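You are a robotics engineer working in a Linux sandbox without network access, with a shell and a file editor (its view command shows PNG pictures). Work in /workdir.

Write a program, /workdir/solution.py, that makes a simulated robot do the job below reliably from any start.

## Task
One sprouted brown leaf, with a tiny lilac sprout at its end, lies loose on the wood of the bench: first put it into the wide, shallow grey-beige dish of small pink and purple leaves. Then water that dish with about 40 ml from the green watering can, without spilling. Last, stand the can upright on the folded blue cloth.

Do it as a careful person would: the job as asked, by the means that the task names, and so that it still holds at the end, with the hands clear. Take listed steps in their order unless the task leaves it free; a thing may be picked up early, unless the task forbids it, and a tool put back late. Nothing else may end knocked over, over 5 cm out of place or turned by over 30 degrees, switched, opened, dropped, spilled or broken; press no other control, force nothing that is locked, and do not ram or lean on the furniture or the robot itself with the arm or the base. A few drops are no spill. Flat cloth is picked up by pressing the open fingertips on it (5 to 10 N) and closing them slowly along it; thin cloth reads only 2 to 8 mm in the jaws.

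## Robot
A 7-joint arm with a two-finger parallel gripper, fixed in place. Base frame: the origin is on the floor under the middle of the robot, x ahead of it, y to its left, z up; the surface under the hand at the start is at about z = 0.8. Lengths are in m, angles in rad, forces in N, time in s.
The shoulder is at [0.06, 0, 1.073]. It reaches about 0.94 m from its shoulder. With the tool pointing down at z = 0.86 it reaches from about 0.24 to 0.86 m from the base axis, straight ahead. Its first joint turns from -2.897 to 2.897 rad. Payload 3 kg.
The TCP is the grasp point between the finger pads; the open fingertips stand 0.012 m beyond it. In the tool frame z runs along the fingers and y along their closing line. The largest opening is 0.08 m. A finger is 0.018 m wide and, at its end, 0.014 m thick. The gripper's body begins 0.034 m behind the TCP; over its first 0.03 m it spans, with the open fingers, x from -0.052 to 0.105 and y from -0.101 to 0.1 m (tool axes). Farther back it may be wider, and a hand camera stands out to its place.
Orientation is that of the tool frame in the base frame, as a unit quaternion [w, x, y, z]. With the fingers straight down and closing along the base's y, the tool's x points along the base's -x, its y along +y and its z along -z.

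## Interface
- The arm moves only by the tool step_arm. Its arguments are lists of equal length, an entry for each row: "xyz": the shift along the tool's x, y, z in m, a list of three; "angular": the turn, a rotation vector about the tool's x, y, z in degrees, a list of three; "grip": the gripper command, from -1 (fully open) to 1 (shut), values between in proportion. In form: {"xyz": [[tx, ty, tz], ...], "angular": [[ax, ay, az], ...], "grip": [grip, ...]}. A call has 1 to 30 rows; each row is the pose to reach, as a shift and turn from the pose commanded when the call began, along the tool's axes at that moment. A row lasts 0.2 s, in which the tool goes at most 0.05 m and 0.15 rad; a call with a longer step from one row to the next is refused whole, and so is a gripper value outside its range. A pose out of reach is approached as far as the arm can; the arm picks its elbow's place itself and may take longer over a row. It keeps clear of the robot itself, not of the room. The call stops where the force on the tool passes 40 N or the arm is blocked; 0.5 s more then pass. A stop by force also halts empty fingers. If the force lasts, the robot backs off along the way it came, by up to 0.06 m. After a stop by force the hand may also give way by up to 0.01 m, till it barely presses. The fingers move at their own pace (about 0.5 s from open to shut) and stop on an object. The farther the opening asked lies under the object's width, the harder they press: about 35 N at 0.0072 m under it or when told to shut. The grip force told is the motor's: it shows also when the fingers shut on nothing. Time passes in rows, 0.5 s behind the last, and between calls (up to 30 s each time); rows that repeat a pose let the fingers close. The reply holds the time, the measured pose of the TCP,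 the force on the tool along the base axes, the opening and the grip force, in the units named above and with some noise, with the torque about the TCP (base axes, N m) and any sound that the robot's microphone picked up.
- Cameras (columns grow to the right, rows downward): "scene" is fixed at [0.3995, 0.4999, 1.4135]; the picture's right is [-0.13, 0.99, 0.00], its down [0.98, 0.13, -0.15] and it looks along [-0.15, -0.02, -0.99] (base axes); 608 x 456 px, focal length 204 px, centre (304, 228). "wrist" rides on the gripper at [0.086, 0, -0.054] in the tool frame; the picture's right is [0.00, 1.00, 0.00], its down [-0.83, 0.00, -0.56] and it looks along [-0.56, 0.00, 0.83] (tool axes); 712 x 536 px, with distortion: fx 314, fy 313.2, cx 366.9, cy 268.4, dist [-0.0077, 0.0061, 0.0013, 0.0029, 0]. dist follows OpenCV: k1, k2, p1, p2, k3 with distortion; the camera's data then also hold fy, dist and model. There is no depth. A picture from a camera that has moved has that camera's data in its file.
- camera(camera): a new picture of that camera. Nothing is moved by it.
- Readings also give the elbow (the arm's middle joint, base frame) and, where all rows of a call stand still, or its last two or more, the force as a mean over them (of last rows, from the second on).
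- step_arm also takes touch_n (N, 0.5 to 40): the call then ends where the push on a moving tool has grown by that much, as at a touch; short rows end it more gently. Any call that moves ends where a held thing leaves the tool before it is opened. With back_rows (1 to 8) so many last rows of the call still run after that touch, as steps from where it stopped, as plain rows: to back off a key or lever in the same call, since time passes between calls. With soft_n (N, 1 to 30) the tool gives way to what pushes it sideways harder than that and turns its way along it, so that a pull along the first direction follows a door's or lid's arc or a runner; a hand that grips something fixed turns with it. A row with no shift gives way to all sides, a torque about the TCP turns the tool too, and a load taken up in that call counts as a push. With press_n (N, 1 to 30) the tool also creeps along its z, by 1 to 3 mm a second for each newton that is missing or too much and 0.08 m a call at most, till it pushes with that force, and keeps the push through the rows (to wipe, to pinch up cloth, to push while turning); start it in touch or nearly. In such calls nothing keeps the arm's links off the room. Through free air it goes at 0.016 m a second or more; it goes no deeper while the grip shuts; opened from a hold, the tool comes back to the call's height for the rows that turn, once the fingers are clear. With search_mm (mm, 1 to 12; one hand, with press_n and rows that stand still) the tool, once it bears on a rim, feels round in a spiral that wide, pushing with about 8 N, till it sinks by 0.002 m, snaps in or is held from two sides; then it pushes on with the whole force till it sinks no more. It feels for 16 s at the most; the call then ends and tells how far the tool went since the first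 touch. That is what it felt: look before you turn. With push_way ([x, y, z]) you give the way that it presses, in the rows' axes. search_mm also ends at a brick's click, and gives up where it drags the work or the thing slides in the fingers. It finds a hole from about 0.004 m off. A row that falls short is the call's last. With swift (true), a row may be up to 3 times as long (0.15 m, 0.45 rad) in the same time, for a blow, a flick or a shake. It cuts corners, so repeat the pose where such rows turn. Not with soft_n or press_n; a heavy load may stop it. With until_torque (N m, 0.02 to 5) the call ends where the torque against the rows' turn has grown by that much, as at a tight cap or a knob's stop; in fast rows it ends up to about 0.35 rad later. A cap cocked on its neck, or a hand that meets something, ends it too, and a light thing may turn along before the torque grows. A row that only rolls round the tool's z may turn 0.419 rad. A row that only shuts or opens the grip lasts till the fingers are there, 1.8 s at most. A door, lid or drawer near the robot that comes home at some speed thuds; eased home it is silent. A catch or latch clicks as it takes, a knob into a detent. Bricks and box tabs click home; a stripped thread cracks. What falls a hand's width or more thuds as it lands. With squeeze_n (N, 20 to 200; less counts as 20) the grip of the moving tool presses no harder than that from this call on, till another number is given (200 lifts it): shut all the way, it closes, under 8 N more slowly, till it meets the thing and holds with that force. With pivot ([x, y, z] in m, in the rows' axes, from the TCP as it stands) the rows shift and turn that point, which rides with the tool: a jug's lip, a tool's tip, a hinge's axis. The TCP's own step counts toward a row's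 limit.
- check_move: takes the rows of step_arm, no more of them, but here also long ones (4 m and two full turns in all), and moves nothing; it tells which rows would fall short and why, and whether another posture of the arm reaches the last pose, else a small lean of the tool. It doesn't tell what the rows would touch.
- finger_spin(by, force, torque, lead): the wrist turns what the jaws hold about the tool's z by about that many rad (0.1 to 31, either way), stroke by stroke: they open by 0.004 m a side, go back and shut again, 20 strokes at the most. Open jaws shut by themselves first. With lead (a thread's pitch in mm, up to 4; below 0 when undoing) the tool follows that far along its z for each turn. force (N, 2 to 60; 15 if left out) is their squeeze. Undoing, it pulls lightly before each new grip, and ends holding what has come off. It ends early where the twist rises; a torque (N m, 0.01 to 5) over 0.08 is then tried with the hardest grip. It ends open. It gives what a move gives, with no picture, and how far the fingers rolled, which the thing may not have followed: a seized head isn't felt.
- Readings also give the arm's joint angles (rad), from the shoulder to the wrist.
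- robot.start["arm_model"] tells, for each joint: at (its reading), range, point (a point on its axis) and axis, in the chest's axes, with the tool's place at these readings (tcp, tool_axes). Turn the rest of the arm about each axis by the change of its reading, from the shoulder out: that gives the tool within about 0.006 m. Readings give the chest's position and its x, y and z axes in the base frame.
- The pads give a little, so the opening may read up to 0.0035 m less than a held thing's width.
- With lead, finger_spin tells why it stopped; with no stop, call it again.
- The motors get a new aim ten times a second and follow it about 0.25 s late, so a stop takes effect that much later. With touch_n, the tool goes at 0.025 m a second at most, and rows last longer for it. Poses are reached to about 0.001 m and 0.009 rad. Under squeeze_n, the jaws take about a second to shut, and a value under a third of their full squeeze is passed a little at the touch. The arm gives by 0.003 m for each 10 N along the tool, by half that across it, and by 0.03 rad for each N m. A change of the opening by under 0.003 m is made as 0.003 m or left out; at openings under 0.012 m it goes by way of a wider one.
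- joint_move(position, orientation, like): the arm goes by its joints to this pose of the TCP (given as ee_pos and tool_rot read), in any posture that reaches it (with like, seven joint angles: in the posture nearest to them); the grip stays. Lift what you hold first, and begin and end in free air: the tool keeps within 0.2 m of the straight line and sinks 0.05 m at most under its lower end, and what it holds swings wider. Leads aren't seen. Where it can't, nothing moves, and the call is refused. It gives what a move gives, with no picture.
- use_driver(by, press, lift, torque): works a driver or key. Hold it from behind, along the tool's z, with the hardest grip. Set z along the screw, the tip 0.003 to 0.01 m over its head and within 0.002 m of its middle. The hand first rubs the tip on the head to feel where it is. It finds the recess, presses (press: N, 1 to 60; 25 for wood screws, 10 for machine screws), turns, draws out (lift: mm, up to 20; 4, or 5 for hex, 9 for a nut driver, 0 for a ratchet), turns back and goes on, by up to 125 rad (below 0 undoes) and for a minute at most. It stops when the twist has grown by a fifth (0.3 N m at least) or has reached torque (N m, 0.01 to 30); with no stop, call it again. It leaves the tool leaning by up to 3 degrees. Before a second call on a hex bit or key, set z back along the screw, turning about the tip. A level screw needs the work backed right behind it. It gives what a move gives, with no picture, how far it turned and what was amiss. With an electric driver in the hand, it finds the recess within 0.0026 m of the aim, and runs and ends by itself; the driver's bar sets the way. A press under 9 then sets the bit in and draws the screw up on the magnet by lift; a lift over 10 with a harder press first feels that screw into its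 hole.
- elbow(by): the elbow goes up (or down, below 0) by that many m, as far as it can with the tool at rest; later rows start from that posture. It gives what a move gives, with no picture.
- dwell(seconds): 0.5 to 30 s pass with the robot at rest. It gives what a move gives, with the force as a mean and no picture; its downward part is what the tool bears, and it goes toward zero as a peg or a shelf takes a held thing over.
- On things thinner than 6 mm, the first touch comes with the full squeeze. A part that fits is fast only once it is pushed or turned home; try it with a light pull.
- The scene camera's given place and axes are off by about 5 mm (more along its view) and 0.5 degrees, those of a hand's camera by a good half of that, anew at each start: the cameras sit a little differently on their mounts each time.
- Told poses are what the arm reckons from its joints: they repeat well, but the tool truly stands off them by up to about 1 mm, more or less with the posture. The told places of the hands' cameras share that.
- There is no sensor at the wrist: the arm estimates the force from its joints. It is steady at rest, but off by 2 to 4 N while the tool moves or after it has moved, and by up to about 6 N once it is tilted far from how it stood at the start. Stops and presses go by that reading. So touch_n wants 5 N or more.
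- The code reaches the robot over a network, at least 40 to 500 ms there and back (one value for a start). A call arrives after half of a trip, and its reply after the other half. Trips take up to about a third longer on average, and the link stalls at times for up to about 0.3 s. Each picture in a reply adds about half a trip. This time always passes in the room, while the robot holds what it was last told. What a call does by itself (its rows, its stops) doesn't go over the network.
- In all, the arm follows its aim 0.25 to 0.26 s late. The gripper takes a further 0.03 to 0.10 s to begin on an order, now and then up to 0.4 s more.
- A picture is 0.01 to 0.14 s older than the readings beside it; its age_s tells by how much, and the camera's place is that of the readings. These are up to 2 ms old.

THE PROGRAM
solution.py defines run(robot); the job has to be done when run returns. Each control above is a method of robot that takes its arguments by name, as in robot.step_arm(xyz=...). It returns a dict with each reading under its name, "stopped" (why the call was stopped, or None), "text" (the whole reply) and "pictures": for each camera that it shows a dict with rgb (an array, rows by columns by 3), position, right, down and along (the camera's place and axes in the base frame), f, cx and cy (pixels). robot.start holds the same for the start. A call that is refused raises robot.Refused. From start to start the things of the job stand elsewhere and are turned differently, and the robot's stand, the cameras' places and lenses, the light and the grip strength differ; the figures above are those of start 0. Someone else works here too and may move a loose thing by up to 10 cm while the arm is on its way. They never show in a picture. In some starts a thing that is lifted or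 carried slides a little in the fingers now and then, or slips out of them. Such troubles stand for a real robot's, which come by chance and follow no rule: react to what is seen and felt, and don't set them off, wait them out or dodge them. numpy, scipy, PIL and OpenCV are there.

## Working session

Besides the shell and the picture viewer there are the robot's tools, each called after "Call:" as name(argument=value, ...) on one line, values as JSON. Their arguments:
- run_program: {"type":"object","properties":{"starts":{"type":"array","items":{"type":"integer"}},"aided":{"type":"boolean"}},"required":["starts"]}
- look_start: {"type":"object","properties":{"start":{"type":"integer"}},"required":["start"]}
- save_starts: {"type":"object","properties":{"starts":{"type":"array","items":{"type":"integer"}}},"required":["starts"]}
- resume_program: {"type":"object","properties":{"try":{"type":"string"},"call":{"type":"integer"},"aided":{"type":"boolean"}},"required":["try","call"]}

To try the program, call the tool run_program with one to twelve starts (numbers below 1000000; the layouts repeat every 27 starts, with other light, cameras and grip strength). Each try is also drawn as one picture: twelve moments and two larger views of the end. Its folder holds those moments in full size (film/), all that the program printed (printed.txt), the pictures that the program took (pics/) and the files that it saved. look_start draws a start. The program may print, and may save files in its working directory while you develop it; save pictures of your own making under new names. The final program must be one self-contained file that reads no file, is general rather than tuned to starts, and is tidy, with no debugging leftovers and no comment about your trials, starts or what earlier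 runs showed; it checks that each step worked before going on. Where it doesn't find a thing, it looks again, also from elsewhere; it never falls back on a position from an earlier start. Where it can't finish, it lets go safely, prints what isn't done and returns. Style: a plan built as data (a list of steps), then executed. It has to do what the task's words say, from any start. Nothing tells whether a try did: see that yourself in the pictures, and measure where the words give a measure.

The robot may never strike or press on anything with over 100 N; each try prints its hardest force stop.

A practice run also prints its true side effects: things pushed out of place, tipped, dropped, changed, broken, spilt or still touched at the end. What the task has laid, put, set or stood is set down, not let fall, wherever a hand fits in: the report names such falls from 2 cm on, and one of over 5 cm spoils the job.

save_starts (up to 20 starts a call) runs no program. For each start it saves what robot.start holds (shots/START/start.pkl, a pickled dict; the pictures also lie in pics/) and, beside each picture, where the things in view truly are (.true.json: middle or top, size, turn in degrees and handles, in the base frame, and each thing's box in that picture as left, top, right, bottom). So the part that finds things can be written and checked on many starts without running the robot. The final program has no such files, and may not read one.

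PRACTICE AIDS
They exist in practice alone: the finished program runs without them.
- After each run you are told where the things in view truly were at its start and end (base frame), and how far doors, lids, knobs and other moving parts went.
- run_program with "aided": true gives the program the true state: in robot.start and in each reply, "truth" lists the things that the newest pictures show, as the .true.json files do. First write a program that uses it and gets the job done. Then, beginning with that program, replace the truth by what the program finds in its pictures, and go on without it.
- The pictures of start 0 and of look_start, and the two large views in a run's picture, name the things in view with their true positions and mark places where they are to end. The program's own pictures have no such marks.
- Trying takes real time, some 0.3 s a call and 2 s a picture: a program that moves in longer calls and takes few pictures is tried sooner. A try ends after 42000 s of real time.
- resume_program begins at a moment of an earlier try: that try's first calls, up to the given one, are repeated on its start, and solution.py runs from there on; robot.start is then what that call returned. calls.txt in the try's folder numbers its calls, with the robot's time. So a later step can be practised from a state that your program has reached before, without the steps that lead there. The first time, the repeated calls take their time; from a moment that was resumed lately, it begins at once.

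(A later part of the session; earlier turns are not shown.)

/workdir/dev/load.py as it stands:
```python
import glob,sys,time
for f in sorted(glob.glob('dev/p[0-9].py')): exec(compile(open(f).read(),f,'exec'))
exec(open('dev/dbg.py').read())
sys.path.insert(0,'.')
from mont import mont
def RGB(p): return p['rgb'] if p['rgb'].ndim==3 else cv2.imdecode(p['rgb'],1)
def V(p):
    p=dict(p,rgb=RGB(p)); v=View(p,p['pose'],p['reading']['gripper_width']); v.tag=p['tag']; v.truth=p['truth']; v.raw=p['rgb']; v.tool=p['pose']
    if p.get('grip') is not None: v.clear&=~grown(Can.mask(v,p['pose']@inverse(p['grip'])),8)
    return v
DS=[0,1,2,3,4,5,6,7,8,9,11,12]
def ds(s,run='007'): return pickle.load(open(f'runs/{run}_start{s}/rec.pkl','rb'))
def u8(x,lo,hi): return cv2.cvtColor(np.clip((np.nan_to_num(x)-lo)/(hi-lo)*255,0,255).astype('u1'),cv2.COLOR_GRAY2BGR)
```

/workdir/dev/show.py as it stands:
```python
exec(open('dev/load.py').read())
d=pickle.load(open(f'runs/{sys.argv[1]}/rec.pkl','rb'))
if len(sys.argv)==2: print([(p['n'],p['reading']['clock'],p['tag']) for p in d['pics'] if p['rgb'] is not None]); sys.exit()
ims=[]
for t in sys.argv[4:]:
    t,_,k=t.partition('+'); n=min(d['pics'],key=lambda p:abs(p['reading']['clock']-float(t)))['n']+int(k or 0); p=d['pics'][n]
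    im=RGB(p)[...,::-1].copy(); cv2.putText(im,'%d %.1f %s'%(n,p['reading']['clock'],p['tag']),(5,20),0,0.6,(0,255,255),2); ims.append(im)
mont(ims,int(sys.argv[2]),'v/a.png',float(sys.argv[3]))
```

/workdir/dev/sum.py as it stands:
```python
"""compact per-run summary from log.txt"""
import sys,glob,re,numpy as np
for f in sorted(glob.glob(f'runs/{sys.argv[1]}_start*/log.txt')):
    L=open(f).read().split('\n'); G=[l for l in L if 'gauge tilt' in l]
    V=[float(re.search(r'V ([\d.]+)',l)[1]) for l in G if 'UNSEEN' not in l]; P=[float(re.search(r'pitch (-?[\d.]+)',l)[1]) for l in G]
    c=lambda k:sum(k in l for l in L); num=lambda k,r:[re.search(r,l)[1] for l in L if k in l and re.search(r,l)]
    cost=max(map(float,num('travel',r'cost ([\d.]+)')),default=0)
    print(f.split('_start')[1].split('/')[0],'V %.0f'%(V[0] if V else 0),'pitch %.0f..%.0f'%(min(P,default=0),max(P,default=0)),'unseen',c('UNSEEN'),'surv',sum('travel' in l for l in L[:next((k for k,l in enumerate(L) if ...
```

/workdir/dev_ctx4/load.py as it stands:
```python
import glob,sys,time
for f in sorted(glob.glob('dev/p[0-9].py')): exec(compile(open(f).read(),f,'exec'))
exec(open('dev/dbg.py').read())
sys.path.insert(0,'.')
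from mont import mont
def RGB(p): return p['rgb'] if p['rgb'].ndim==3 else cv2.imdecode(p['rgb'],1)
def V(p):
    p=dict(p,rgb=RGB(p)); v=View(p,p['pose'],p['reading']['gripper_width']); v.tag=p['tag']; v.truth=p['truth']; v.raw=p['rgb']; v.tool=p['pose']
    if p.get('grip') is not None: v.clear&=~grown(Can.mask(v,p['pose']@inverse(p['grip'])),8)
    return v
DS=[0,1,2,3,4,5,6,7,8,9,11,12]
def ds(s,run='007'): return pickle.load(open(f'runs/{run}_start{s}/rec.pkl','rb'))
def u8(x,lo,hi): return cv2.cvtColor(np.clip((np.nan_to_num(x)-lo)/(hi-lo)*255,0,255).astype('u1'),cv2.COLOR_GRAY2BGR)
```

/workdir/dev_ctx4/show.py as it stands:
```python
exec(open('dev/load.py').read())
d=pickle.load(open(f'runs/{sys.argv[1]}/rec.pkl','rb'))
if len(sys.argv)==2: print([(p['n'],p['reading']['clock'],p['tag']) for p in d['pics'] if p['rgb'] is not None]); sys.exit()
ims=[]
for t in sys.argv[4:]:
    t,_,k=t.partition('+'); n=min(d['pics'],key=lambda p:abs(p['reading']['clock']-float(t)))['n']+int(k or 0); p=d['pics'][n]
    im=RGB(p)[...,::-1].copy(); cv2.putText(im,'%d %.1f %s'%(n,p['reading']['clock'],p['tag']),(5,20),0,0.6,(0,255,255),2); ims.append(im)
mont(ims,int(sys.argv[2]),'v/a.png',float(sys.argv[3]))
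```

Call:
run_program(starts=[108,109,110,111,112,113,114,115,117,118,119,120])

```text
start 108: the program ran to its end; ended at 280 s after 172 calls; force stops 0; side effects: none; picture: runs/029_start108/film.png
truly, at the start (base frame, m): sprouted brown leaf middle [0.327, 0.531, 0.809], turned -132.0 degrees; leaf dish middle [0.294, 0.825, 0.819], turned 0.0 degrees; watering can middle [0.625, 0.67, 0.894], turned -3.0 degrees; folded cleaning cloth middle [0.159, 0.361, 0.81], turned -155.0 degrees; callused leaf middle [0.039, 0.567, 0.809], turned 0.0 degrees; callused leaf middle [-0.011, 0.566, 0.809], turned 0.0 degrees; callused leaf middle [0.047, 0.596, 0.81], turned 0.0 degrees; wide clay saucer middle [0.01, 0.595, 0.811], turned 0.0 degrees; callused leaf middle [-0.03, 0.596, 0.81], turned 0.0 degrees; callused leaf middle [0.034, 0.624, 0.808], turned 0.0 degrees; bare long green leaf middle [-0.02, 0.759, 0.873], turned 0.0 degrees; sprouted yellowed leaf middle [0.001, 0.768, 0.874], turned 0.0 degrees; sprouted long green leaf middle [0.024, 0.772, 0.874], turned 0.0 degrees; sprouted long green leaf middle [-0.038, 0.768, 0.875], turned 0.0 degrees; bare long green leaf middle [0.048, 0.785, 0.873], turned 0.0 degrees; sprouted shrivelled leaf middle [-0.058, 0.776, 0.873], turned 1.0 degrees
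truly, at the end (base frame, m): sprouted brown leaf middle [0.28, 0.783, 0.836], turned -166.0 degrees; leaf dish middle [0.294, 0.825, 0.819], turned 0.0 degrees; watering can middle [0.202, 0.36, 0.914], turned 170.0 degrees; folded cleaning cloth middle [0.159, 0.361, 0.81], turned -155.0 degrees
Trouble: the can isn't in the fingers.
Trouble: the dish hasn't got its water.
Trouble: the can isn't where it was.
Trouble: the dish hasn't got its water.
Trouble: the can isn't in the fingers.
Trouble: the dish hasn't got its water.
Poured 44 ml.
Done.

start 109: the program ran to its end; ended at 192 s after 138 calls; force stops 0; side effects: none; picture: runs/029_start109/film.png
truly, at the start (base frame, m): sprouted brown leaf middle [0.227, 0.524, 0.809], turned 52.0 degrees; leaf dish middle [0.194, 0.825, 0.819], turned 0.0 degrees; watering can middle [0.565, 0.568, 0.894], turned -111.0 degrees; folded cleaning cloth middle [0.176, 0.347, 0.81], turned 16.0 degrees; bare green leaf middle [0.215, 0.738, 0.821], turned 0.0 degrees; sprouted shrivelled leaf middle [0.177, 0.758, 0.823], turned 0.0 degrees; sprouted pink leaf middle [0.146, 0.754, 0.824], turned 0.0 degrees; bare shrivelled leaf middle [0.263, 0.765, 0.82], turned 3.0 degrees; sprouted purple leaf middle [0.218, 0.776, 0.823], turned 0.0 degrees; callused leaf middle [-0.061, 0.567, 0.809], turned 0.0 degrees; callused leaf middle [-0.053, 0.596, 0.81], turned 0.0 degrees; sprouted purple leaf middle [0.247, 0.802, 0.823], turned 0.0 degrees; sprouted pink leaf middle [0.164, 0.798, 0.824], turned 0.0 degrees; bare green leaf middle [0.127, 0.794, 0.821], turned 0.0 degrees; callused leaf middle [-0.066, 0.624, 0.808], turned 0.0 degrees; sprouted pink leaf middle [0.208, 0.816, 0.824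], turned 0.0 degrees
truly, at the end (base frame, m): sprouted brown leaf middle [0.189, 0.8, 0.834], turned 48.0 degrees; leaf dish middle [0.194, 0.825, 0.819], turned 0.0 degrees; watering can middle [0.222, 0.347, 0.914], turned 170.0 degrees; folded cleaning cloth middle [0.176, 0.347, 0.81], turned 16.0 degrees
Poured 44 ml.
Done.

start 110: the program ran to its end; ended at 244 s after 124 calls; force stops 0; side effects: none; picture: runs/029_start110/film.png
truly, at the start (base frame, m): sprouted brown leaf middle [0.307, 0.548, 0.809], turned 21.0 degrees; leaf dish middle [0.294, 0.825, 0.819], turned 0.0 degrees; watering can middle [0.537, 0.535, 0.894], turned 15.0 degrees; folded cleaning cloth middle [0.571, 0.309, 0.81], turned -2.0 degrees; callused leaf middle [-0.011, 0.566, 0.809], turned 0.0 degrees; callused leaf middle [0.039, 0.567, 0.809], turned 0.0 degrees; callused leaf middle [-0.03, 0.596, 0.81], turned 0.0 degrees; wide clay saucer middle [0.01, 0.595, 0.811], turned 0.0 degrees; callused leaf middle [0.047, 0.596, 0.81], turned 0.0 degrees; callused leaf middle [0.034, 0.624, 0.808], turned 0.0 degrees; leaf brush middle [-0.21, 0.57, 0.805], turned 20.0 degrees; bare long green leaf middle [-0.02, 0.759, 0.873], turned 0.0 degrees; sprouted yellowed leaf middle [0.001, 0.768, 0.874], turned 0.0 degrees; sprouted long green leaf middle [-0.038, 0.768, 0.875], turned 0.0 degrees
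truly, at the end (base frame, m): sprouted brown leaf middle [0.278, 0.787, 0.836], turned 17.0 degrees; leaf dish middle [0.294, 0.825, 0.819], turned 0.0 degrees; watering can middle [0.608, 0.326, 0.914], turned -170.0 degrees; folded cleaning cloth middle [0.571, 0.309, 0.81], turned -2.0 degrees
Poured 35 ml.
Done.

start 111: the program ran to its end; ended at 235 s after 143 calls; force stops 0; side effects: none; picture: runs/029_start111/film.png
truly, at the start (base frame, m): leaf dish middle [0.194, 0.825, 0.819], turned 0.0 degrees; watering can middle [0.49, 0.584, 0.894], turned 141.0 degrees; folded cleaning cloth middle [0.386, 0.328, 0.81], turned -134.0 degrees
truly, at the end (base frame, m): sprouted brown leaf middle [0.191, 0.835, 0.83], turned -136.0 degrees; leaf dish middle [0.194, 0.825, 0.819], turned 0.0 degrees; watering can middle [0.419, 0.347, 0.914], turned -160.0 degrees; folded cleaning cloth middle [0.386, 0.328, 0.81], turned -134.0 degrees
Poured 44 ml.
Done.

start 112: the program ran to its end; ended at 225 s after 115 calls; force stops 0; side effects: none; picture: runs/029_start112/film.png
truly, at the start (base frame, m): sprouted brown leaf middle [0.279, 0.514, 0.809], turned -139.0 degrees; leaf dish middle [0.244, 0.825, 0.819], turned 0.0 degrees; watering can middle [0.566, 0.546, 0.894], turned -78.0 degrees; folded cleaning cloth middle [0.335, 0.36, 0.81], turned -2.0 degrees
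truly, at the end (base frame, m): sprouted brown leaf middle [0.232, 0.802, 0.837], turned -163.0 degrees; leaf dish middle [0.244, 0.825, 0.819], turned 0.0 degrees; watering can middle [0.377, 0.372, 0.914], turned -170.0 degrees; folded cleaning cloth middle [0.335, 0.36, 0.81], turned -2.0 degrees
Trouble: the can isn't in the fingers.
Trouble: the dish hasn't got its water.
Poured 38 ml.
Done.

start 113: the program ran to its end; ended at 208 s after 166 calls; force stops 0; side effects: none; picture: runs/029_start113/film.png
truly, at the start (base frame, m): sprouted brown leaf middle [0.349, 0.538, 0.809], turned 132.0 degrees; leaf dish middle [0.294, 0.825, 0.819], turned 0.0 degrees; watering can middle [0.722, 0.544, 0.894], turned -159.0 degrees; folded cleaning cloth middle [0.381, 0.343, 0.81], turned -157.0 degrees
truly, at the end (base frame, m): sprouted brown leaf middle [0.275, 0.78, 0.834], turned -180.0 degrees; leaf dish middle [0.294, 0.825, 0.819], turned 0.0 degrees; watering can middle [0.414, 0.36, 0.914], turned -160.0 degrees; folded cleaning cloth middle [0.381, 0.343, 0.81], turned -157.0 degrees
Poured 43 ml.
Done.

start 114: the program ran to its end; ended at 208 s after 138 calls; force stops 0; side effects: none; picture: runs/029_start114/film.png
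truly, at the start (base frame, m): leaf dish middle [0.244, 0.825, 0.819], turned 0.0 degrees; watering can middle [0.606, 0.521, 0.894], turned -63.0 degrees; folded cleaning cloth middle [0.233, 0.342, 0.81], turned -33.0 degrees
truly, at the end (base frame, m): sprouted brown leaf middle [0.234, 0.798, 0.833], turned 22.0 degrees; leaf dish middle [0.244, 0.825, 0.819], turned 0.0 degrees; watering can middle [0.268, 0.332, 0.914], turned 160.0 degrees; folded cleaning cloth middle [0.233, 0.342, 0.81], turned -33.0 degrees
Poured 40 ml.
Done.

start 115: the program ran to its end; ended at 187 s after 127 calls; force stops 0; side effects: none; picture: runs/029_start115/film.png
truly, at the start (base frame, m): sprouted brown leaf middle [0.141, 0.54, 0.809], turned 106.0 degrees; leaf dish middle [0.144, 0.825, 0.819], turned 0.0 degrees; watering can middle [0.606, 0.618, 0.894], turned 153.0 degrees; folded cleaning cloth middle [0.297, 0.324, 0.81], turned 166.0 degrees; callused leaf middle [-0.111, 0.567, 0.809], turned 0.0 degrees; callused leaf middle [-0.103, 0.596, 0.81], turned 0.0 degrees; wide clay saucer middle [-0.14, 0.595, 0.811], turned 0.0 degrees; callused leaf middle [-0.116, 0.624, 0.808], turned 0.0 degrees
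truly, at the end (base frame, m): sprouted brown leaf middle [0.134, 0.827, 0.829], turned 45.0 degrees; leaf dish middle [0.144, 0.825, 0.819], turned 0.0 degrees; watering can middle [0.341, 0.321, 0.914], turned 170.0 degrees; folded cleaning cloth middle [0.297, 0.324, 0.81], turned 166.0 degrees
Poured 38 ml.
Done.

start 117: the program ran to its end; ended at 212 s after 135 calls; force stops 0; side effects: none; picture: runs/029_start117/film.png
truly, at the start (base frame, m): sprouted brown leaf middle [0.277, 0.524, 0.809], turned 52.0 degrees; leaf dish middle [0.244, 0.825, 0.819], turned 0.0 degrees; watering can middle [0.71, 0.611, 0.894], turned 150.0 degrees; folded cleaning cloth middle [0.325, 0.36, 0.81], turned 115.0 degrees; callused leaf middle [-0.061, 0.566, 0.809], turned 0.0 degrees; callused leaf middle [-0.08, 0.596, 0.81], turned 0.0 degrees; callused leaf middle [-0.011, 0.567, 0.809], turned 0.0 degrees; wide clay saucer middle [-0.04, 0.595, 0.811], turned 0.0 degrees; leaf brush middle [-0.26, 0.57, 0.805], turned 20.0 degrees; callused leaf middle [-0.003, 0.596, 0.81], turned 0.0 degrees; callused leaf middle [-0.016, 0.624, 0.808], turned 0.0 degrees; bare long green leaf middle [-0.07, 0.759, 0.873], turned 0.0 degrees; sprouted long green leaf middle [-0.088, 0.768, 0.875], turned 0.0 degrees; sprouted shrivelled leaf middle [-0.108, 0.776, 0.873], turned 1.0 degrees; pot of soil middle [-0.27, 0.71, 0.839], turned 0.0 degrees; sprouted yellowed leaf middle [-0.049, 0.768, 0.874], turned 0.0 degrees
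truly, at the end (base frame, m): sprouted brown leaf middle [0.231, 0.826, 0.829], turned 46.0 degrees; leaf dish middle [0.244, 0.825, 0.819], turned 0.0 degrees; watering can middle [0.363, 0.371, 0.914], turned -170.0 degrees; folded cleaning cloth middle [0.325, 0.36, 0.81], turned 115.0 degrees
Poured 36 ml.
Done.

start 118: the program ran to its end; ended at 211 s after 137 calls; force stops 0; side effects: none; picture: runs/029_start118/film.png
truly, at the start (base frame, m): sprouted brown leaf middle [0.308, 0.515, 0.809], turned -24.0 degrees; leaf dish middle [0.244, 0.825, 0.819], turned 0.0 degrees; watering can middle [0.508, 0.528, 0.894], turned -21.0 degrees; folded cleaning cloth middle [0.193, 0.317, 0.81], turned 114.0 degrees; bare green leaf middle [0.265, 0.738, 0.821], turned 0.0 degrees; sprouted shrivelled leaf middle [0.227, 0.758, 0.823], turned 0.0 degrees; bare shrivelled leaf middle [0.313, 0.765, 0.82], turned 3.0 degrees; sprouted pink leaf middle [0.196, 0.754, 0.824], turned 0.0 degrees; sprouted purple leaf middle [0.268, 0.776, 0.823], turned 0.0 degrees; sprouted purple leaf middle [0.297, 0.802, 0.823], turned 0.0 degrees; callused leaf middle [-0.011, 0.567, 0.809], turned 0.0 degrees; sprouted pink leaf middle [0.214, 0.798, 0.824], turned 0.0 degrees
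truly, at the end (base frame, m): sprouted brown leaf middle [0.236, 0.798, 0.834], turned 19.0 degrees; leaf dish middle [0.244, 0.825, 0.819], turned 0.0 degrees; watering can middle [0.228, 0.316, 0.914], turned 160.0 degrees; folded cleaning cloth middle [0.193, 0.317, 0.81], turned 114.0 degrees
Poured 46 ml.
Done.

start 119: the program ran to its end; ended at 230 s after 134 calls; force stops 0; side effects: none; picture: runs/029_start119/film.png
truly, at the start (base frame, m): sprouted brown leaf middle [0.471, 0.193, 0.809], turned -118.0 degrees; leaf dish middle [0.775, 0.206, 0.819], turned -90.0 degrees; watering can middle [0.575, -0.204, 0.894], turned -86.0 degrees; folded cleaning cloth middle [0.304, 0.36, 0.81], turned 78.0 degrees; callused leaf middle [0.517, 0.461, 0.809], turned -90.0 degrees; callused leaf middle [0.546, 0.453, 0.81], turned -90.0 degrees; callused leaf middle [0.516, 0.511, 0.809], turned -90.0 degrees
truly, at the end (base frame, m): sprouted brown leaf middle [0.78, 0.212, 0.829], turned 159.0 degrees; leaf dish middle [0.775, 0.206, 0.819], turned -90.0 degrees; watering can middle [0.349, 0.357, 0.914], turned 180.0 degrees; folded cleaning cloth middle [0.304, 0.36, 0.81], turned 78.0 degrees
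Poured 42 ml.
Done.

start 120: the program ran to its end; ended at 269 s after 182 calls; force stops 0; side effects: none; picture: runs/029_start120/film.png
truly, at the start (base frame, m): sprouted brown leaf middle [0.34, 0.529, 0.809], turned 90.0 degrees; leaf dish middle [0.294, 0.825, 0.819], turned 0.0 degrees; watering can middle [0.611, 0.509, 0.894], turned 24.0 degrees; folded cleaning cloth middle [0.214, 0.345, 0.81], turned -19.0 degrees; callused leaf middle [0.039, 0.567, 0.809], turned 0.0 degrees; callused leaf middle [-0.011, 0.566, 0.809], turned 0.0 degrees; callused leaf middle [0.047, 0.596, 0.81], turned 0.0 degrees; wide clay saucer middle [0.01, 0.595, 0.811], turned 0.0 degrees; callused leaf middle [0.034, 0.624, 0.808], turned 0.0 degrees; callused leaf middle [-0.03, 0.596, 0.81], turned 0.0 degrees
truly, at the end (base frame, m): sprouted brown leaf middle [0.282, 0.8, 0.837], turned -166.0 degrees; leaf dish middle [0.294, 0.825, 0.819], turned 0.0 degrees; watering can middle [0.253, 0.345, 0.914], turned 170.0 degrees; folded cleaning cloth middle [0.214, 0.345, 0.81], turned -19.0 degrees
Trouble: the leaf isn't in the fingers.
Trouble: the leaf isn't in the dish.
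Trouble: the leaf isn't in the fingers.
Trouble: the leaf isn't in the dish.
Poured 42 ml.
Done.
```

```bash
cd /workdir; python dev/sum.py 029; for s in 108 112 120; do echo == $s; grep -B7 -A1 "!! .* isn't in the fingers" runs/029_start$s/log.txt | grep -v "ranked\|holding True" | cut -c1-170 | tr -s ' '; done
```

```text
108 V 262 pitch 15..16 unseen 0 surv 1 park 1 dishlooks 1 notfound 1 sightF 0 0 pinch ['1.4'] chg ['0.99'] cost 0.88 !! 6
109 V 258 pitch 15..16 unseen 0 surv 1 park 1 dishlooks 1 notfound 0 sightF 0 0 pinch ['1.2'] chg ['0.92'] cost 0.62 !! 0
110 V 266 pitch 14..16 unseen 0 surv 1 park 1 dishlooks 1 notfound 0 sightF 0 0 pinch ['1.0'] chg ['0.95'] cost 1.12 !! 0
111 V 314 pitch 14..15 unseen 0 surv 1 park 0 dishlooks 1 notfound 0 sightF 0 0 pinch ['1.4'] chg ['0.94'] cost 0.76 !! 0
112 V 320 pitch 12..16 unseen 0 surv 1 park 1 dishlooks 1 notfound 0 sightF 0 0 pinch ['2.0'] chg ['1.0'] cost 0.86 !! 2
113 V 294 pitch 14..16 unseen 0 surv 1 park 1 dishlooks 1 notfound 0 sightF 0 0 pinch ['9.8'] chg ['1.0'] cost 3.6 !! 0
114 V 255 pitch 14..16 unseen 0 surv 1 park 0 dishlooks 1 notfound 0 sightF 0 0 pinch ['1.1'] chg ['0.96'] cost 0.86 !! 0
115 V 328 pitch 15..16 unseen 0 surv 2 park 1 dishlooks 1 notfound 1 sightF 0 0 pinch ['2.2'] chg ['0.96'] cost 0.57 !! 0
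117 V 337 pitch 15..16 unseen 0 surv 2 park 1 dishlooks 1 notfound 1 sightF 0 0 pinch ['1.2'] chg ['0.98'] cost 0.86 !! 0
118 V 257 pitch 13..16 unseen 0 surv 1 park 0 dishlooks 1 notfound 0 sightF 0 0 pinch ['1.1'] chg ['0.98'] cost 0.86 !! 0
119 V 260 pitch 15..17 unseen 0 surv 2 park 0 dishlooks 1 notfound 1 sightF 0 0 pinch ['1.6'] chg ['0.94'] cost 0.91 !! 0
120 V 340 pitch 15..16 unseen 0 surv 1 park 1 dishlooks 3 notfound 0 sightF 2 0 pinch ['7.8', '1.8', '1.4'] chg ['1.0'] cost 4.08 !! 4
== 108
 38.1 > take can
 47.6 travel [ 49. 86. 23. 185. -11. 50.] route 3 cost 0.85 len 0.85 q [ 1.01 0.82 -0.18 1.22 -0.83 0.5 -1.67]
 47.6 sight can True (0.673 0.671 0.800 h177) share 0.66
 51.5 send True {'touch_n': 12} z 0.9788 aim 0.9788 w 0.08 0.1 F [-1.4, 0.6, 1.1] 
 55.9 send True {'squeeze_n': 20} z 0.9784 aim 0.9788 w 0.0168 17.2 F [-1.3, 1.0, 1.3] 
 58.2 send False {} z 1.0191 aim 1.0188 w 0.0 11.5 F [-0.3, -0.7, -0.5] stopped in row 9: the held thing left the tool; the commanded pose is now the measured one 
 58.2 !! take the can isn't in the fingers
 58.2 > recover
--
 83.3 > take can
 93.2 travel [ 49. 87. 23. 191. -7. 50.] route 3 cost 0.87 len 0.87 q [ 0.97 0.84 -0.14 1.18 -0.82 0.48 -1.8 ]
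 93.2 sight can True (0.670 0.676 0.800 h-173) share 0.63
 97.0 send True {'touch_n': 12} z 0.9798 aim 0.9787 w 0.08 0.1 F [-0.9, -0.4, 0.1] 
 101.3 send True {'squeeze_n': 20} z 0.9790 aim 0.9798 w 0.0166 17.9 F [-0.2, 0.2, 0.2] 
 102.9 send False {} z 1.0139 aim 1.0187 w 0.0 0.1 F [0.2, -0.3, -1.1] stopped in row 7: the held thing left the tool; the commanded pose is now the measured one 
 102.9 !! take the can isn't in the fingers
 102.9 > recover
== 112
 51.0 sight can True (0.573 0.494 0.800 h102) share 0.91
 56.1 send True {'touch_n': 12} z 0.9776 aim 0.9780 w 0.0796 0.1 F [0.0, 0.8, 1.3] 
 60.1 send True {'squeeze_n': 20} z 0.9781 aim 0.9776 w 0.016 19.4 F [0.0, 1.2, 1.3] 
 62.6 > park_can
 62.6 > set_down
 66.0 send False {} z 1.0131 aim 1.0080 w 0.0 19.1 F [-0.7, -2.0, 0.0] stopped in row 8: the held thing left the tool; the commanded pose is now the measured one 
 66.0 !! travel the can isn't in the fingers
 66.0 > recover
== 120
 12.3 sight leaf True (0.338 0.523 0.800 h-127) 
 16.3 send True {'touch_n': 12} z 0.8129 aim 0.8135 w 0.0799 0.1 F [-1.5, 2.0, -2.4] 
 17.4 send False {} z 0.8132 aim 0.8129 w 0.0488 3.2 F [-1.2, 2.0, -2.0] stopped in row 1: the held thing left the tool; the commanded pose is now the measured one 
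 19.9 send False {} z 0.8136 aim 0.8133 w 0.0482 0.1 F [-1.5, 1.9, -2.4] stopped in row 1: the held thing left the tool; the commanded pose is now the measured one 
 21.4 pinch 0.0482 7.8
 28.3 holding False 0.0479 0.0
 28.3 !! take the leaf isn't in the fingers
 28.3 > recover
--
 48.4 sight leaf True (0.335 0.522 0.800 h-130) 
 52.4 send True {'touch_n': 12} z 0.8134 aim 0.8135 w 0.0799 0.1 F [-0.4, 1.2, 0.4] 
 53.5 send False {} z 0.8135 aim 0.8134 w 0.0502 1.1 F [-0.5, 1.3, 0.5] stopped in row 1: the held thing left the tool; the commanded pose is now the measured one 
 55.9 send False {} z 0.8136 aim 0.8135 w 0.0479 0.1 F [-0.6, 1.2, 0.4] stopped in row 1: the held thing left the tool; the commanded pose is now the measured one 
 57.4 pinch 0.0482 1.8
 63.8 holding False 0.0479 0.0
 63.8 !! take the leaf isn't in the fingers
 63.8 > recover
```

```bash
cd /workdir && sed -n '1,62p' runs/029_start120/log.txt | grep -E "sight|travel|pinch|holding|send" | cut -c1-125 | tr -s ' ' | tail -32; grep -B3 -A4 "pinch" runs/029_start113/log.txt | cut -c1-125 | tr -s ' '; python dev/show.py 029_start120 | tr -d "'" | cut -c1-700
```

```text
 4.0 travel [80. 39. 42. 80. 0. 0.] route 0 cost 0.30 len 0.30 q [ 1.64 -0.56 -0.18 2.23 -0.1 1.46 0.1 ]
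 8.3 travel [74. 75. 26. 74. -0. -6.] route 0 cost 0.41 len 0.41 q [ 1.48 0.65 -0.27 1.2 0.18 1.21 -0.08]
 12.3 travel [ 62. 60. 9. 148. 0. 0.] route 0 cost 0.37 len 0.37 q [ 1.2 0.39 -0.12 2.04 0.08 0.7 -1.56]
 12.3 sight leaf True (0.338 0.523 0.800 h-127) 
 16.3 send True {'touch_n': 12} z 0.8129 aim 0.8135 w 0.0799 0.1 F [-1.5, 2.0, -2.4] 
 17.4 send False {} z 0.8132 aim 0.8129 w 0.0488 3.2 F [-1.2, 2.0, -2.0] stopped in row 1: the held thing left the tool;
 19.9 send False {} z 0.8136 aim 0.8133 w 0.0482 0.1 F [-1.5, 1.9, -2.4] stopped in row 1: the held thing left the tool;
 21.4 pinch 0.0482 7.8
 21.4 holding True 0.0482 7.8
 28.3 holding False 0.0479 0.0
 32.4 holding False 0.0479 0.1
 40.2 travel [75. 75. 26. 75. -0. -6.] route 0 cost 0.36 len 0.36 q [ 1.46 0.64 -0.23 1.21 0.14 1.2 -0.07]
 43.4 travel [62. 60. 9. 65. 0. 0.] route 0 cost 0.27 len 0.27 q [ 1.42 0.42 -0.34 2.04 0.2 0.72 -0.18]
 43.4 sight leaf False (0.335 0.523 0.800 h-128) 
 48.4 travel [ 62. 60. 9. 148. 0. 0.] route 7 cost 0.41 len 0.41 q [ 1.22 0.39 -0.14 2.05 0.08 0.7 -1.55]
 48.4 sight leaf True (0.335 0.522 0.800 h-130) 
 52.4 send True {'touch_n': 12} z 0.8134 aim 0.8135 w 0.0799 0.1 F [-0.4, 1.2, 0.4] 
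 53.5 send False {} z 0.8135 aim 0.8134 w 0.0502 1.1 F [-0.5, 1.3, 0.5] stopped in row 1: the held thing left the tool; 
 55.9 send False {} z 0.8136 aim 0.8135 w 0.0479 0.1 F [-0.6, 1.2, 0.4] stopped in row 1: the held thing left the tool; 
 57.4 pinch 0.0482 1.8
 57.4 holding True 0.0482 1.8
 63.8 holding False 0.0479 0.0
 67.9 holding False 0.0479 0.1
 75.7 travel [75. 75. 26. 75. -0. -6.] route 0 cost 0.35 len 0.35 q [ 1.48 0.64 -0.26 1.21 0.16 1.2 -0.07]
 11.5 sight leaf True (0.351 0.532 0.800 h-84) 
 15.6 send True {'touch_n': 12} z 0.8137 aim 0.8135 w 0.0801 0.2 F [-1.7, -1.1, 1.3] 
 16.7 send False {} z 0.8138 aim 0.8137 w 0.0495 3.6 F [-1.6, -1.2, 1.3] stopped in row 1: the held thing left the tool;
 18.3 pinch 0.0458 9.8
 18.3 holding True 0.0458 9.8
 20.4 holding True 0.0513 1.7
 20.4 > lay_leaf
 20.4 > bring_leaf_to_dish
[(0, 4.0, search), (1, 8.3, look_into_dish/look_at), (2, 12.3, pick_leaf/take/sight), (3, 40.2, look_into_dish/look_at), (4, 43.4, pick_leaf/take/sight), (5, 48.4, pick_leaf/take/sight), (6, 75.7, look_into_dish/look_at), (7, 78.9, pick_leaf/take/sight), (8, 83.9, pick_leaf/take/sight), (9, 98.6, lay_leaf), (10, 115.1, check_leaf), (11, 120.0, take_can/move_can/look_at), (12, 123.2, take_can/move_can/take/sight), (13, 151.6, take_can/look_at), (14, 154.7, take_can/take/sight), (15, 165.6, take_can/let_hang/gauge), (16, 169.1, bring_can_to_dish/look_at/gauge), (17, 169.1, bring_can_to_dish/look_at), (18, 181.8, tip_to_brink/gauge), (19, 185.4, tip_to_brink/gauge), (20, 189.0, tip_to_brink/gau
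```

```bash
cd /workdir && wc -l dev/p*.py && cat dev/p1.py dev/p2.py
```

```text
  116 dev/p1.py
  143 dev/p2.py
  112 dev/p3.py
  204 dev/p4.py
  118 dev/p5.py
  137 dev/p6.py
  553 dev/p7.py
 1383 total
import math
from dataclasses import dataclass
from itertools import product
from operator import methodcaller
from typing import Callable

import cv2
import numpy as np
from scipy.interpolate import make_interp_spline
from scipy.ndimage import convolve, distance_transform_edt, map_coordinates
from scipy.optimize import brentq, least_squares
from scipy.spatial import Delaunay
from scipy.spatial.transform import Rotation

BENCH = 0.8
UP = np.array([0.0, 0.0, 1.0])
X_AXIS, Y_AXIS = np.eye(3)[:2]
DEG = math.pi / 180


class Trouble(Exception):
    """A step didn't work."""


# --------------------------------------------------------------------- geometry

def unit(v):
    return np.asarray(v, float) / np.linalg.norm(v)


def wrap(angle):
    return (angle + math.pi) % (2 * math.pi) - math.pi


def heading(angle):
    return np.array([math.cos(angle), math.sin(angle), 0.0])


def bearing(v):
    return math.atan2(v[1], v[0])


def turn(axis, angle):
    """Pose that turns about an axis through the origin."""
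    pose = np.eye(4)
    pose[:3, :3] = Rotation.from_rotvec(unit(axis) * angle).as_matrix()
    return pose


def shift(v):
    pose = np.eye(4)
    pose[:3, 3] = v
    return pose


def axes(z, x):
    """Pose with its z along `z` and its x as near to `x` as can be."""
    z = unit(z)
    x = unit(x - z * np.dot(x, z))
    pose = np.eye(4)
    pose[:3, :3] = np.column_stack([x, np.cross(z, x), z])
    return pose


def inverse(pose):
    return np.linalg.inv(pose)


def about(point, pose):
    """The same turn, made about a point."""
    return shift(point) @ pose @ shift(-np.asarray(point))


def apply(pose, points):
    return np.asarray(points) @ pose[:3, :3].T + pose[:3, 3]


def rotvec(pose):
    return Rotation.from_matrix(pose[..., :3, :3]).as_rotvec()


def nudge(six):
    """Pose from a shift and a rotation vector."""
    pose = shift(six[:3])
    pose[:3, :3] = Rotation.from_rotvec(six[3:]).as_matrix()
    return pose


def gap(a, b):
    """Distance and angle between two poses."""
    step = inverse(a) @ b
    return np.linalg.norm(step[:3, 3]), np.linalg.norm(rotvec(step))


def blend(a, b, s):
    step = inverse(a) @ b
    return a @ nudge(np.r_[step[:3, 3], rotvec(step)] * s)


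def apart(a, b):
    """Level distance between two poses."""
    return math.dist(a[:2, 3], b[:2, 3])


def upright(pose, z):
    """Pose with the same place and heading, standing at the level z."""
    return shift([pose[0, 3], pose[1, 3], z]) @ turn(UP, bearing(pose[:3, 0]))


def tilt_of(pose):
    """How far the pose's x dips under the level."""
    return math.asin(-pose[2, 0])


DOWN = axes(-UP, -X_AXIS)


# ---------------------------------------------------------------------- the arm

class Kinematics:
    """Forward and inverse kinematics, for many postures at once."""

    def __init__(self, start):
        model = start["arm_model"]
        chest = shift(start["chest position"])
        chest[:3, :3] = np.array(start["chest axes"]).T
        self.zero = np.array(model["at"])
        self.points = apply(chest, model["point"])
        self.axes = np.array([unit(chest[:3, :3] @ a) for a in model["axis"]])
        tool_axes = np.array(model["tool_axes"])
        self.tool = chest @ shift(model["tcp"]) @ axes(tool_axes[2], tool_axes[0])
        self.shoulder = self.points[1]
        self.low, self.high = np.array(model["range"]).T
        self.low[3] = 0.5    # the elbow is straight here
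        self.low[5] = 0.1    # and here the wrist

    def forward(self, q):
        """Tool poses, and the point and axis of each joint, for postures q (n x 7)."""
        chain = np.tile(np.eye(4), (len(q), 1, 1))
        points, directions = [], []
        for j, (point, axis) in enumerate(zip(self.points, self.axes)):
            points.append(chain[:, :3, :3] @ point + chain[:, :3, 3])
            directions.append(chain[:, :3, :3] @ axis)
            joint = np.tile(np.eye(4), (len(q), 1, 1))
            joint[:, :3, :3] = Rotation.from_rotvec(np.outer(q[:, j] - self.zero[j], axis)).as_matrix()
            joint[:, :3, 3] = point - joint[:, :3, :3] @ point
            chain = chain @ joint
        return chain @ self.tool, np.stack(points, 1), np.stack(directions, 1)

    def postures(self, poses):
        """Elbow-up postures for these tool poses, with the last joint wound the better way."""
        out = poses[:, :3, 3] - self.shoulder
        q = np.tile([0.0, 0.3, 0.0, 1.8, 0.0, 1.05, 0.0], (2, len(poses), 1))
        q[..., 0] = np.arctan2(out[:, 1], out[:, 0])
        middle = (self.low[6] + self.high[6]) / 2
        roll = wrap(q[0, :, 0] - np.arctan2(-poses[:, 0, 1], poses[:, 1, 1]) - middle)
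        q[..., 6] = middle + np.array([roll, roll - 2 * math.pi * np.sign(roll)])
        (first, margin), (second, other) = (self.solve(poses, np.clip(g, self.low, self.high), 20) for g in q)
        return np.where((other > margin + 0.05)[:, None], second, first)

    def solve(self, poses, q, rounds):
        """Postures near q for the poses, and their margins to the joints' ends (below 0: no reach)."""
        for k in range(rounds + 1):
            tool, points, directions = self.forward(q)
            error = np.hstack([poses[:, :3, 3] - tool[:, :3, 3],
                               0.3 * rotvec(poses[:, :3, :3] @ tool[:, :3, :3].transpose(0, 2, 1))])
            if k == rounds:
                break
            swing = np.cross(directions, tool[:, None, :3, 3] - points)
            jac = np.concatenate([swing, 0.3 * directions], 2).transpose(0, 2, 1)
            pull = np.zeros_like(q)
            pull[:, 2] = -0.5 * q[:, 2] * (k < rounds - 3)
            rest = error[..., None] - jac @ pull[..., None]
            gram = jac @ jac.transpose(0, 2, 1) + 1e-4 * np.eye(6)
            step = pull + (jac.transpose(0, 2, 1) @ np.linalg.solve(gram, rest))[..., 0]
            step /= np.maximum(1, np.abs(step).max(1, keepdims=True) / 0.4)
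            q = np.clip(q + step, self.low, self.high)
        miss = np.linalg.norm(error, axis=1)
        margin = np.minimum(q - self.low, self.high - q).min(1)
        return q, np.where(miss < 0.002, margin, -miss)

    def margins(self, paths, q):
        """The least margin along each of the paths (n x k poses), begun in the postures q."""
        q, least = np.broadcast_to(q, (len(paths), 7)), np.inf
        for k in range(paths.shape[1]):
            q, margin = self.solve(paths[:, k], q, 7)
            least = np.minimum(least, margin)
        return least


class Arm:
    """Moves the tool along poses given in the base frame."""

    OPENING = 0.08

    def __init__(self, robot):
        self.robot = robot
        self.model = Kinematics(robot.start)
        self.reading = robot.start
        self.grip = 1 - 2 * min(self.width / self.OPENING, 1)

    @property
    def pose(self):
        w, x, y, z = self.reading["tool_rot"]
        pose = shift(self.reading["ee_pos"])
        pose[:3, :3] = Rotation.from_quat([x, y, z, w]).as_matrix()
        return pose

    @property
    def joints(self):
        return np.array(self.reading["joint angles"])

    @property
    def width(self):
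        return self.reading["gripper_width"]

    @property
    def squeeze(self):
        return self.reading["gripper_force"]

    def send(self, poses, **options):
        """One call of step_arm. Tells whether it ran to its end."""
        steps = inverse(self.pose) @ np.array(poses)
        self.reading = self.robot.step_arm(xyz=steps[:, :3, 3].tolist(),
                                           angular=np.degrees(rotvec(steps)).tolist(),
                                           grip=[self.grip] * len(poses), **options)
        distance, angle = gap(poses[-1], self.pose)
        return not self.reading["stopped"] and distance < 0.008 and angle < 0.04

    def follow(self, path, speed=0.2, spin=0.6, **options):
        """Goes through the poses, easing in and out. Tells whether it got to the last."""
        path = [self.pose] + list(path)
        rows = [max(d / speed, a / spin) / 0.2 + 1e-6 for d, a in map(gap, path, path[1:])]
        marks = np.r_[0, np.cumsum(rows)]
        calls = math.ceil(marks[-1] / 24)
        share = marks[-1] / calls
        count = math.ceil(share) + (4 if share > 2 else 1)
        pace = np.minimum(np.minimum(np.arange(count) + 1, count - np.arange(count)) / 4, 1)
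        for call in range(calls):
            places = np.interp(share * (call + np.cumsum(pace) / pace.sum()), marks, np.arange(len(path)))
            legs = np.minimum(places.astype(int), len(path) - 2)
            if not self.send([blend(path[k], path[k + 1], s - k) for k, s in zip(legs, places)], **options):
                return False
        return True

    def jaws(self, width, rows=3, **options):
        self.grip = float(np.clip(1 - 2 * width / self.OPENING, -1, 1))
        self.send([self.pose] * rows, **options)

    def raise_elbow(self):
        if abs(self.joints[2]) > 0.5:
            self.reading = self.robot.elbow(by=0.3)

    def rest(self, seconds):
        self.reading = self.robot.dwell(seconds=seconds)

    def view(self):
        return View(self.robot.camera(camera="wrist")["pictures"]["wrist"], self.pose, self.width)
```

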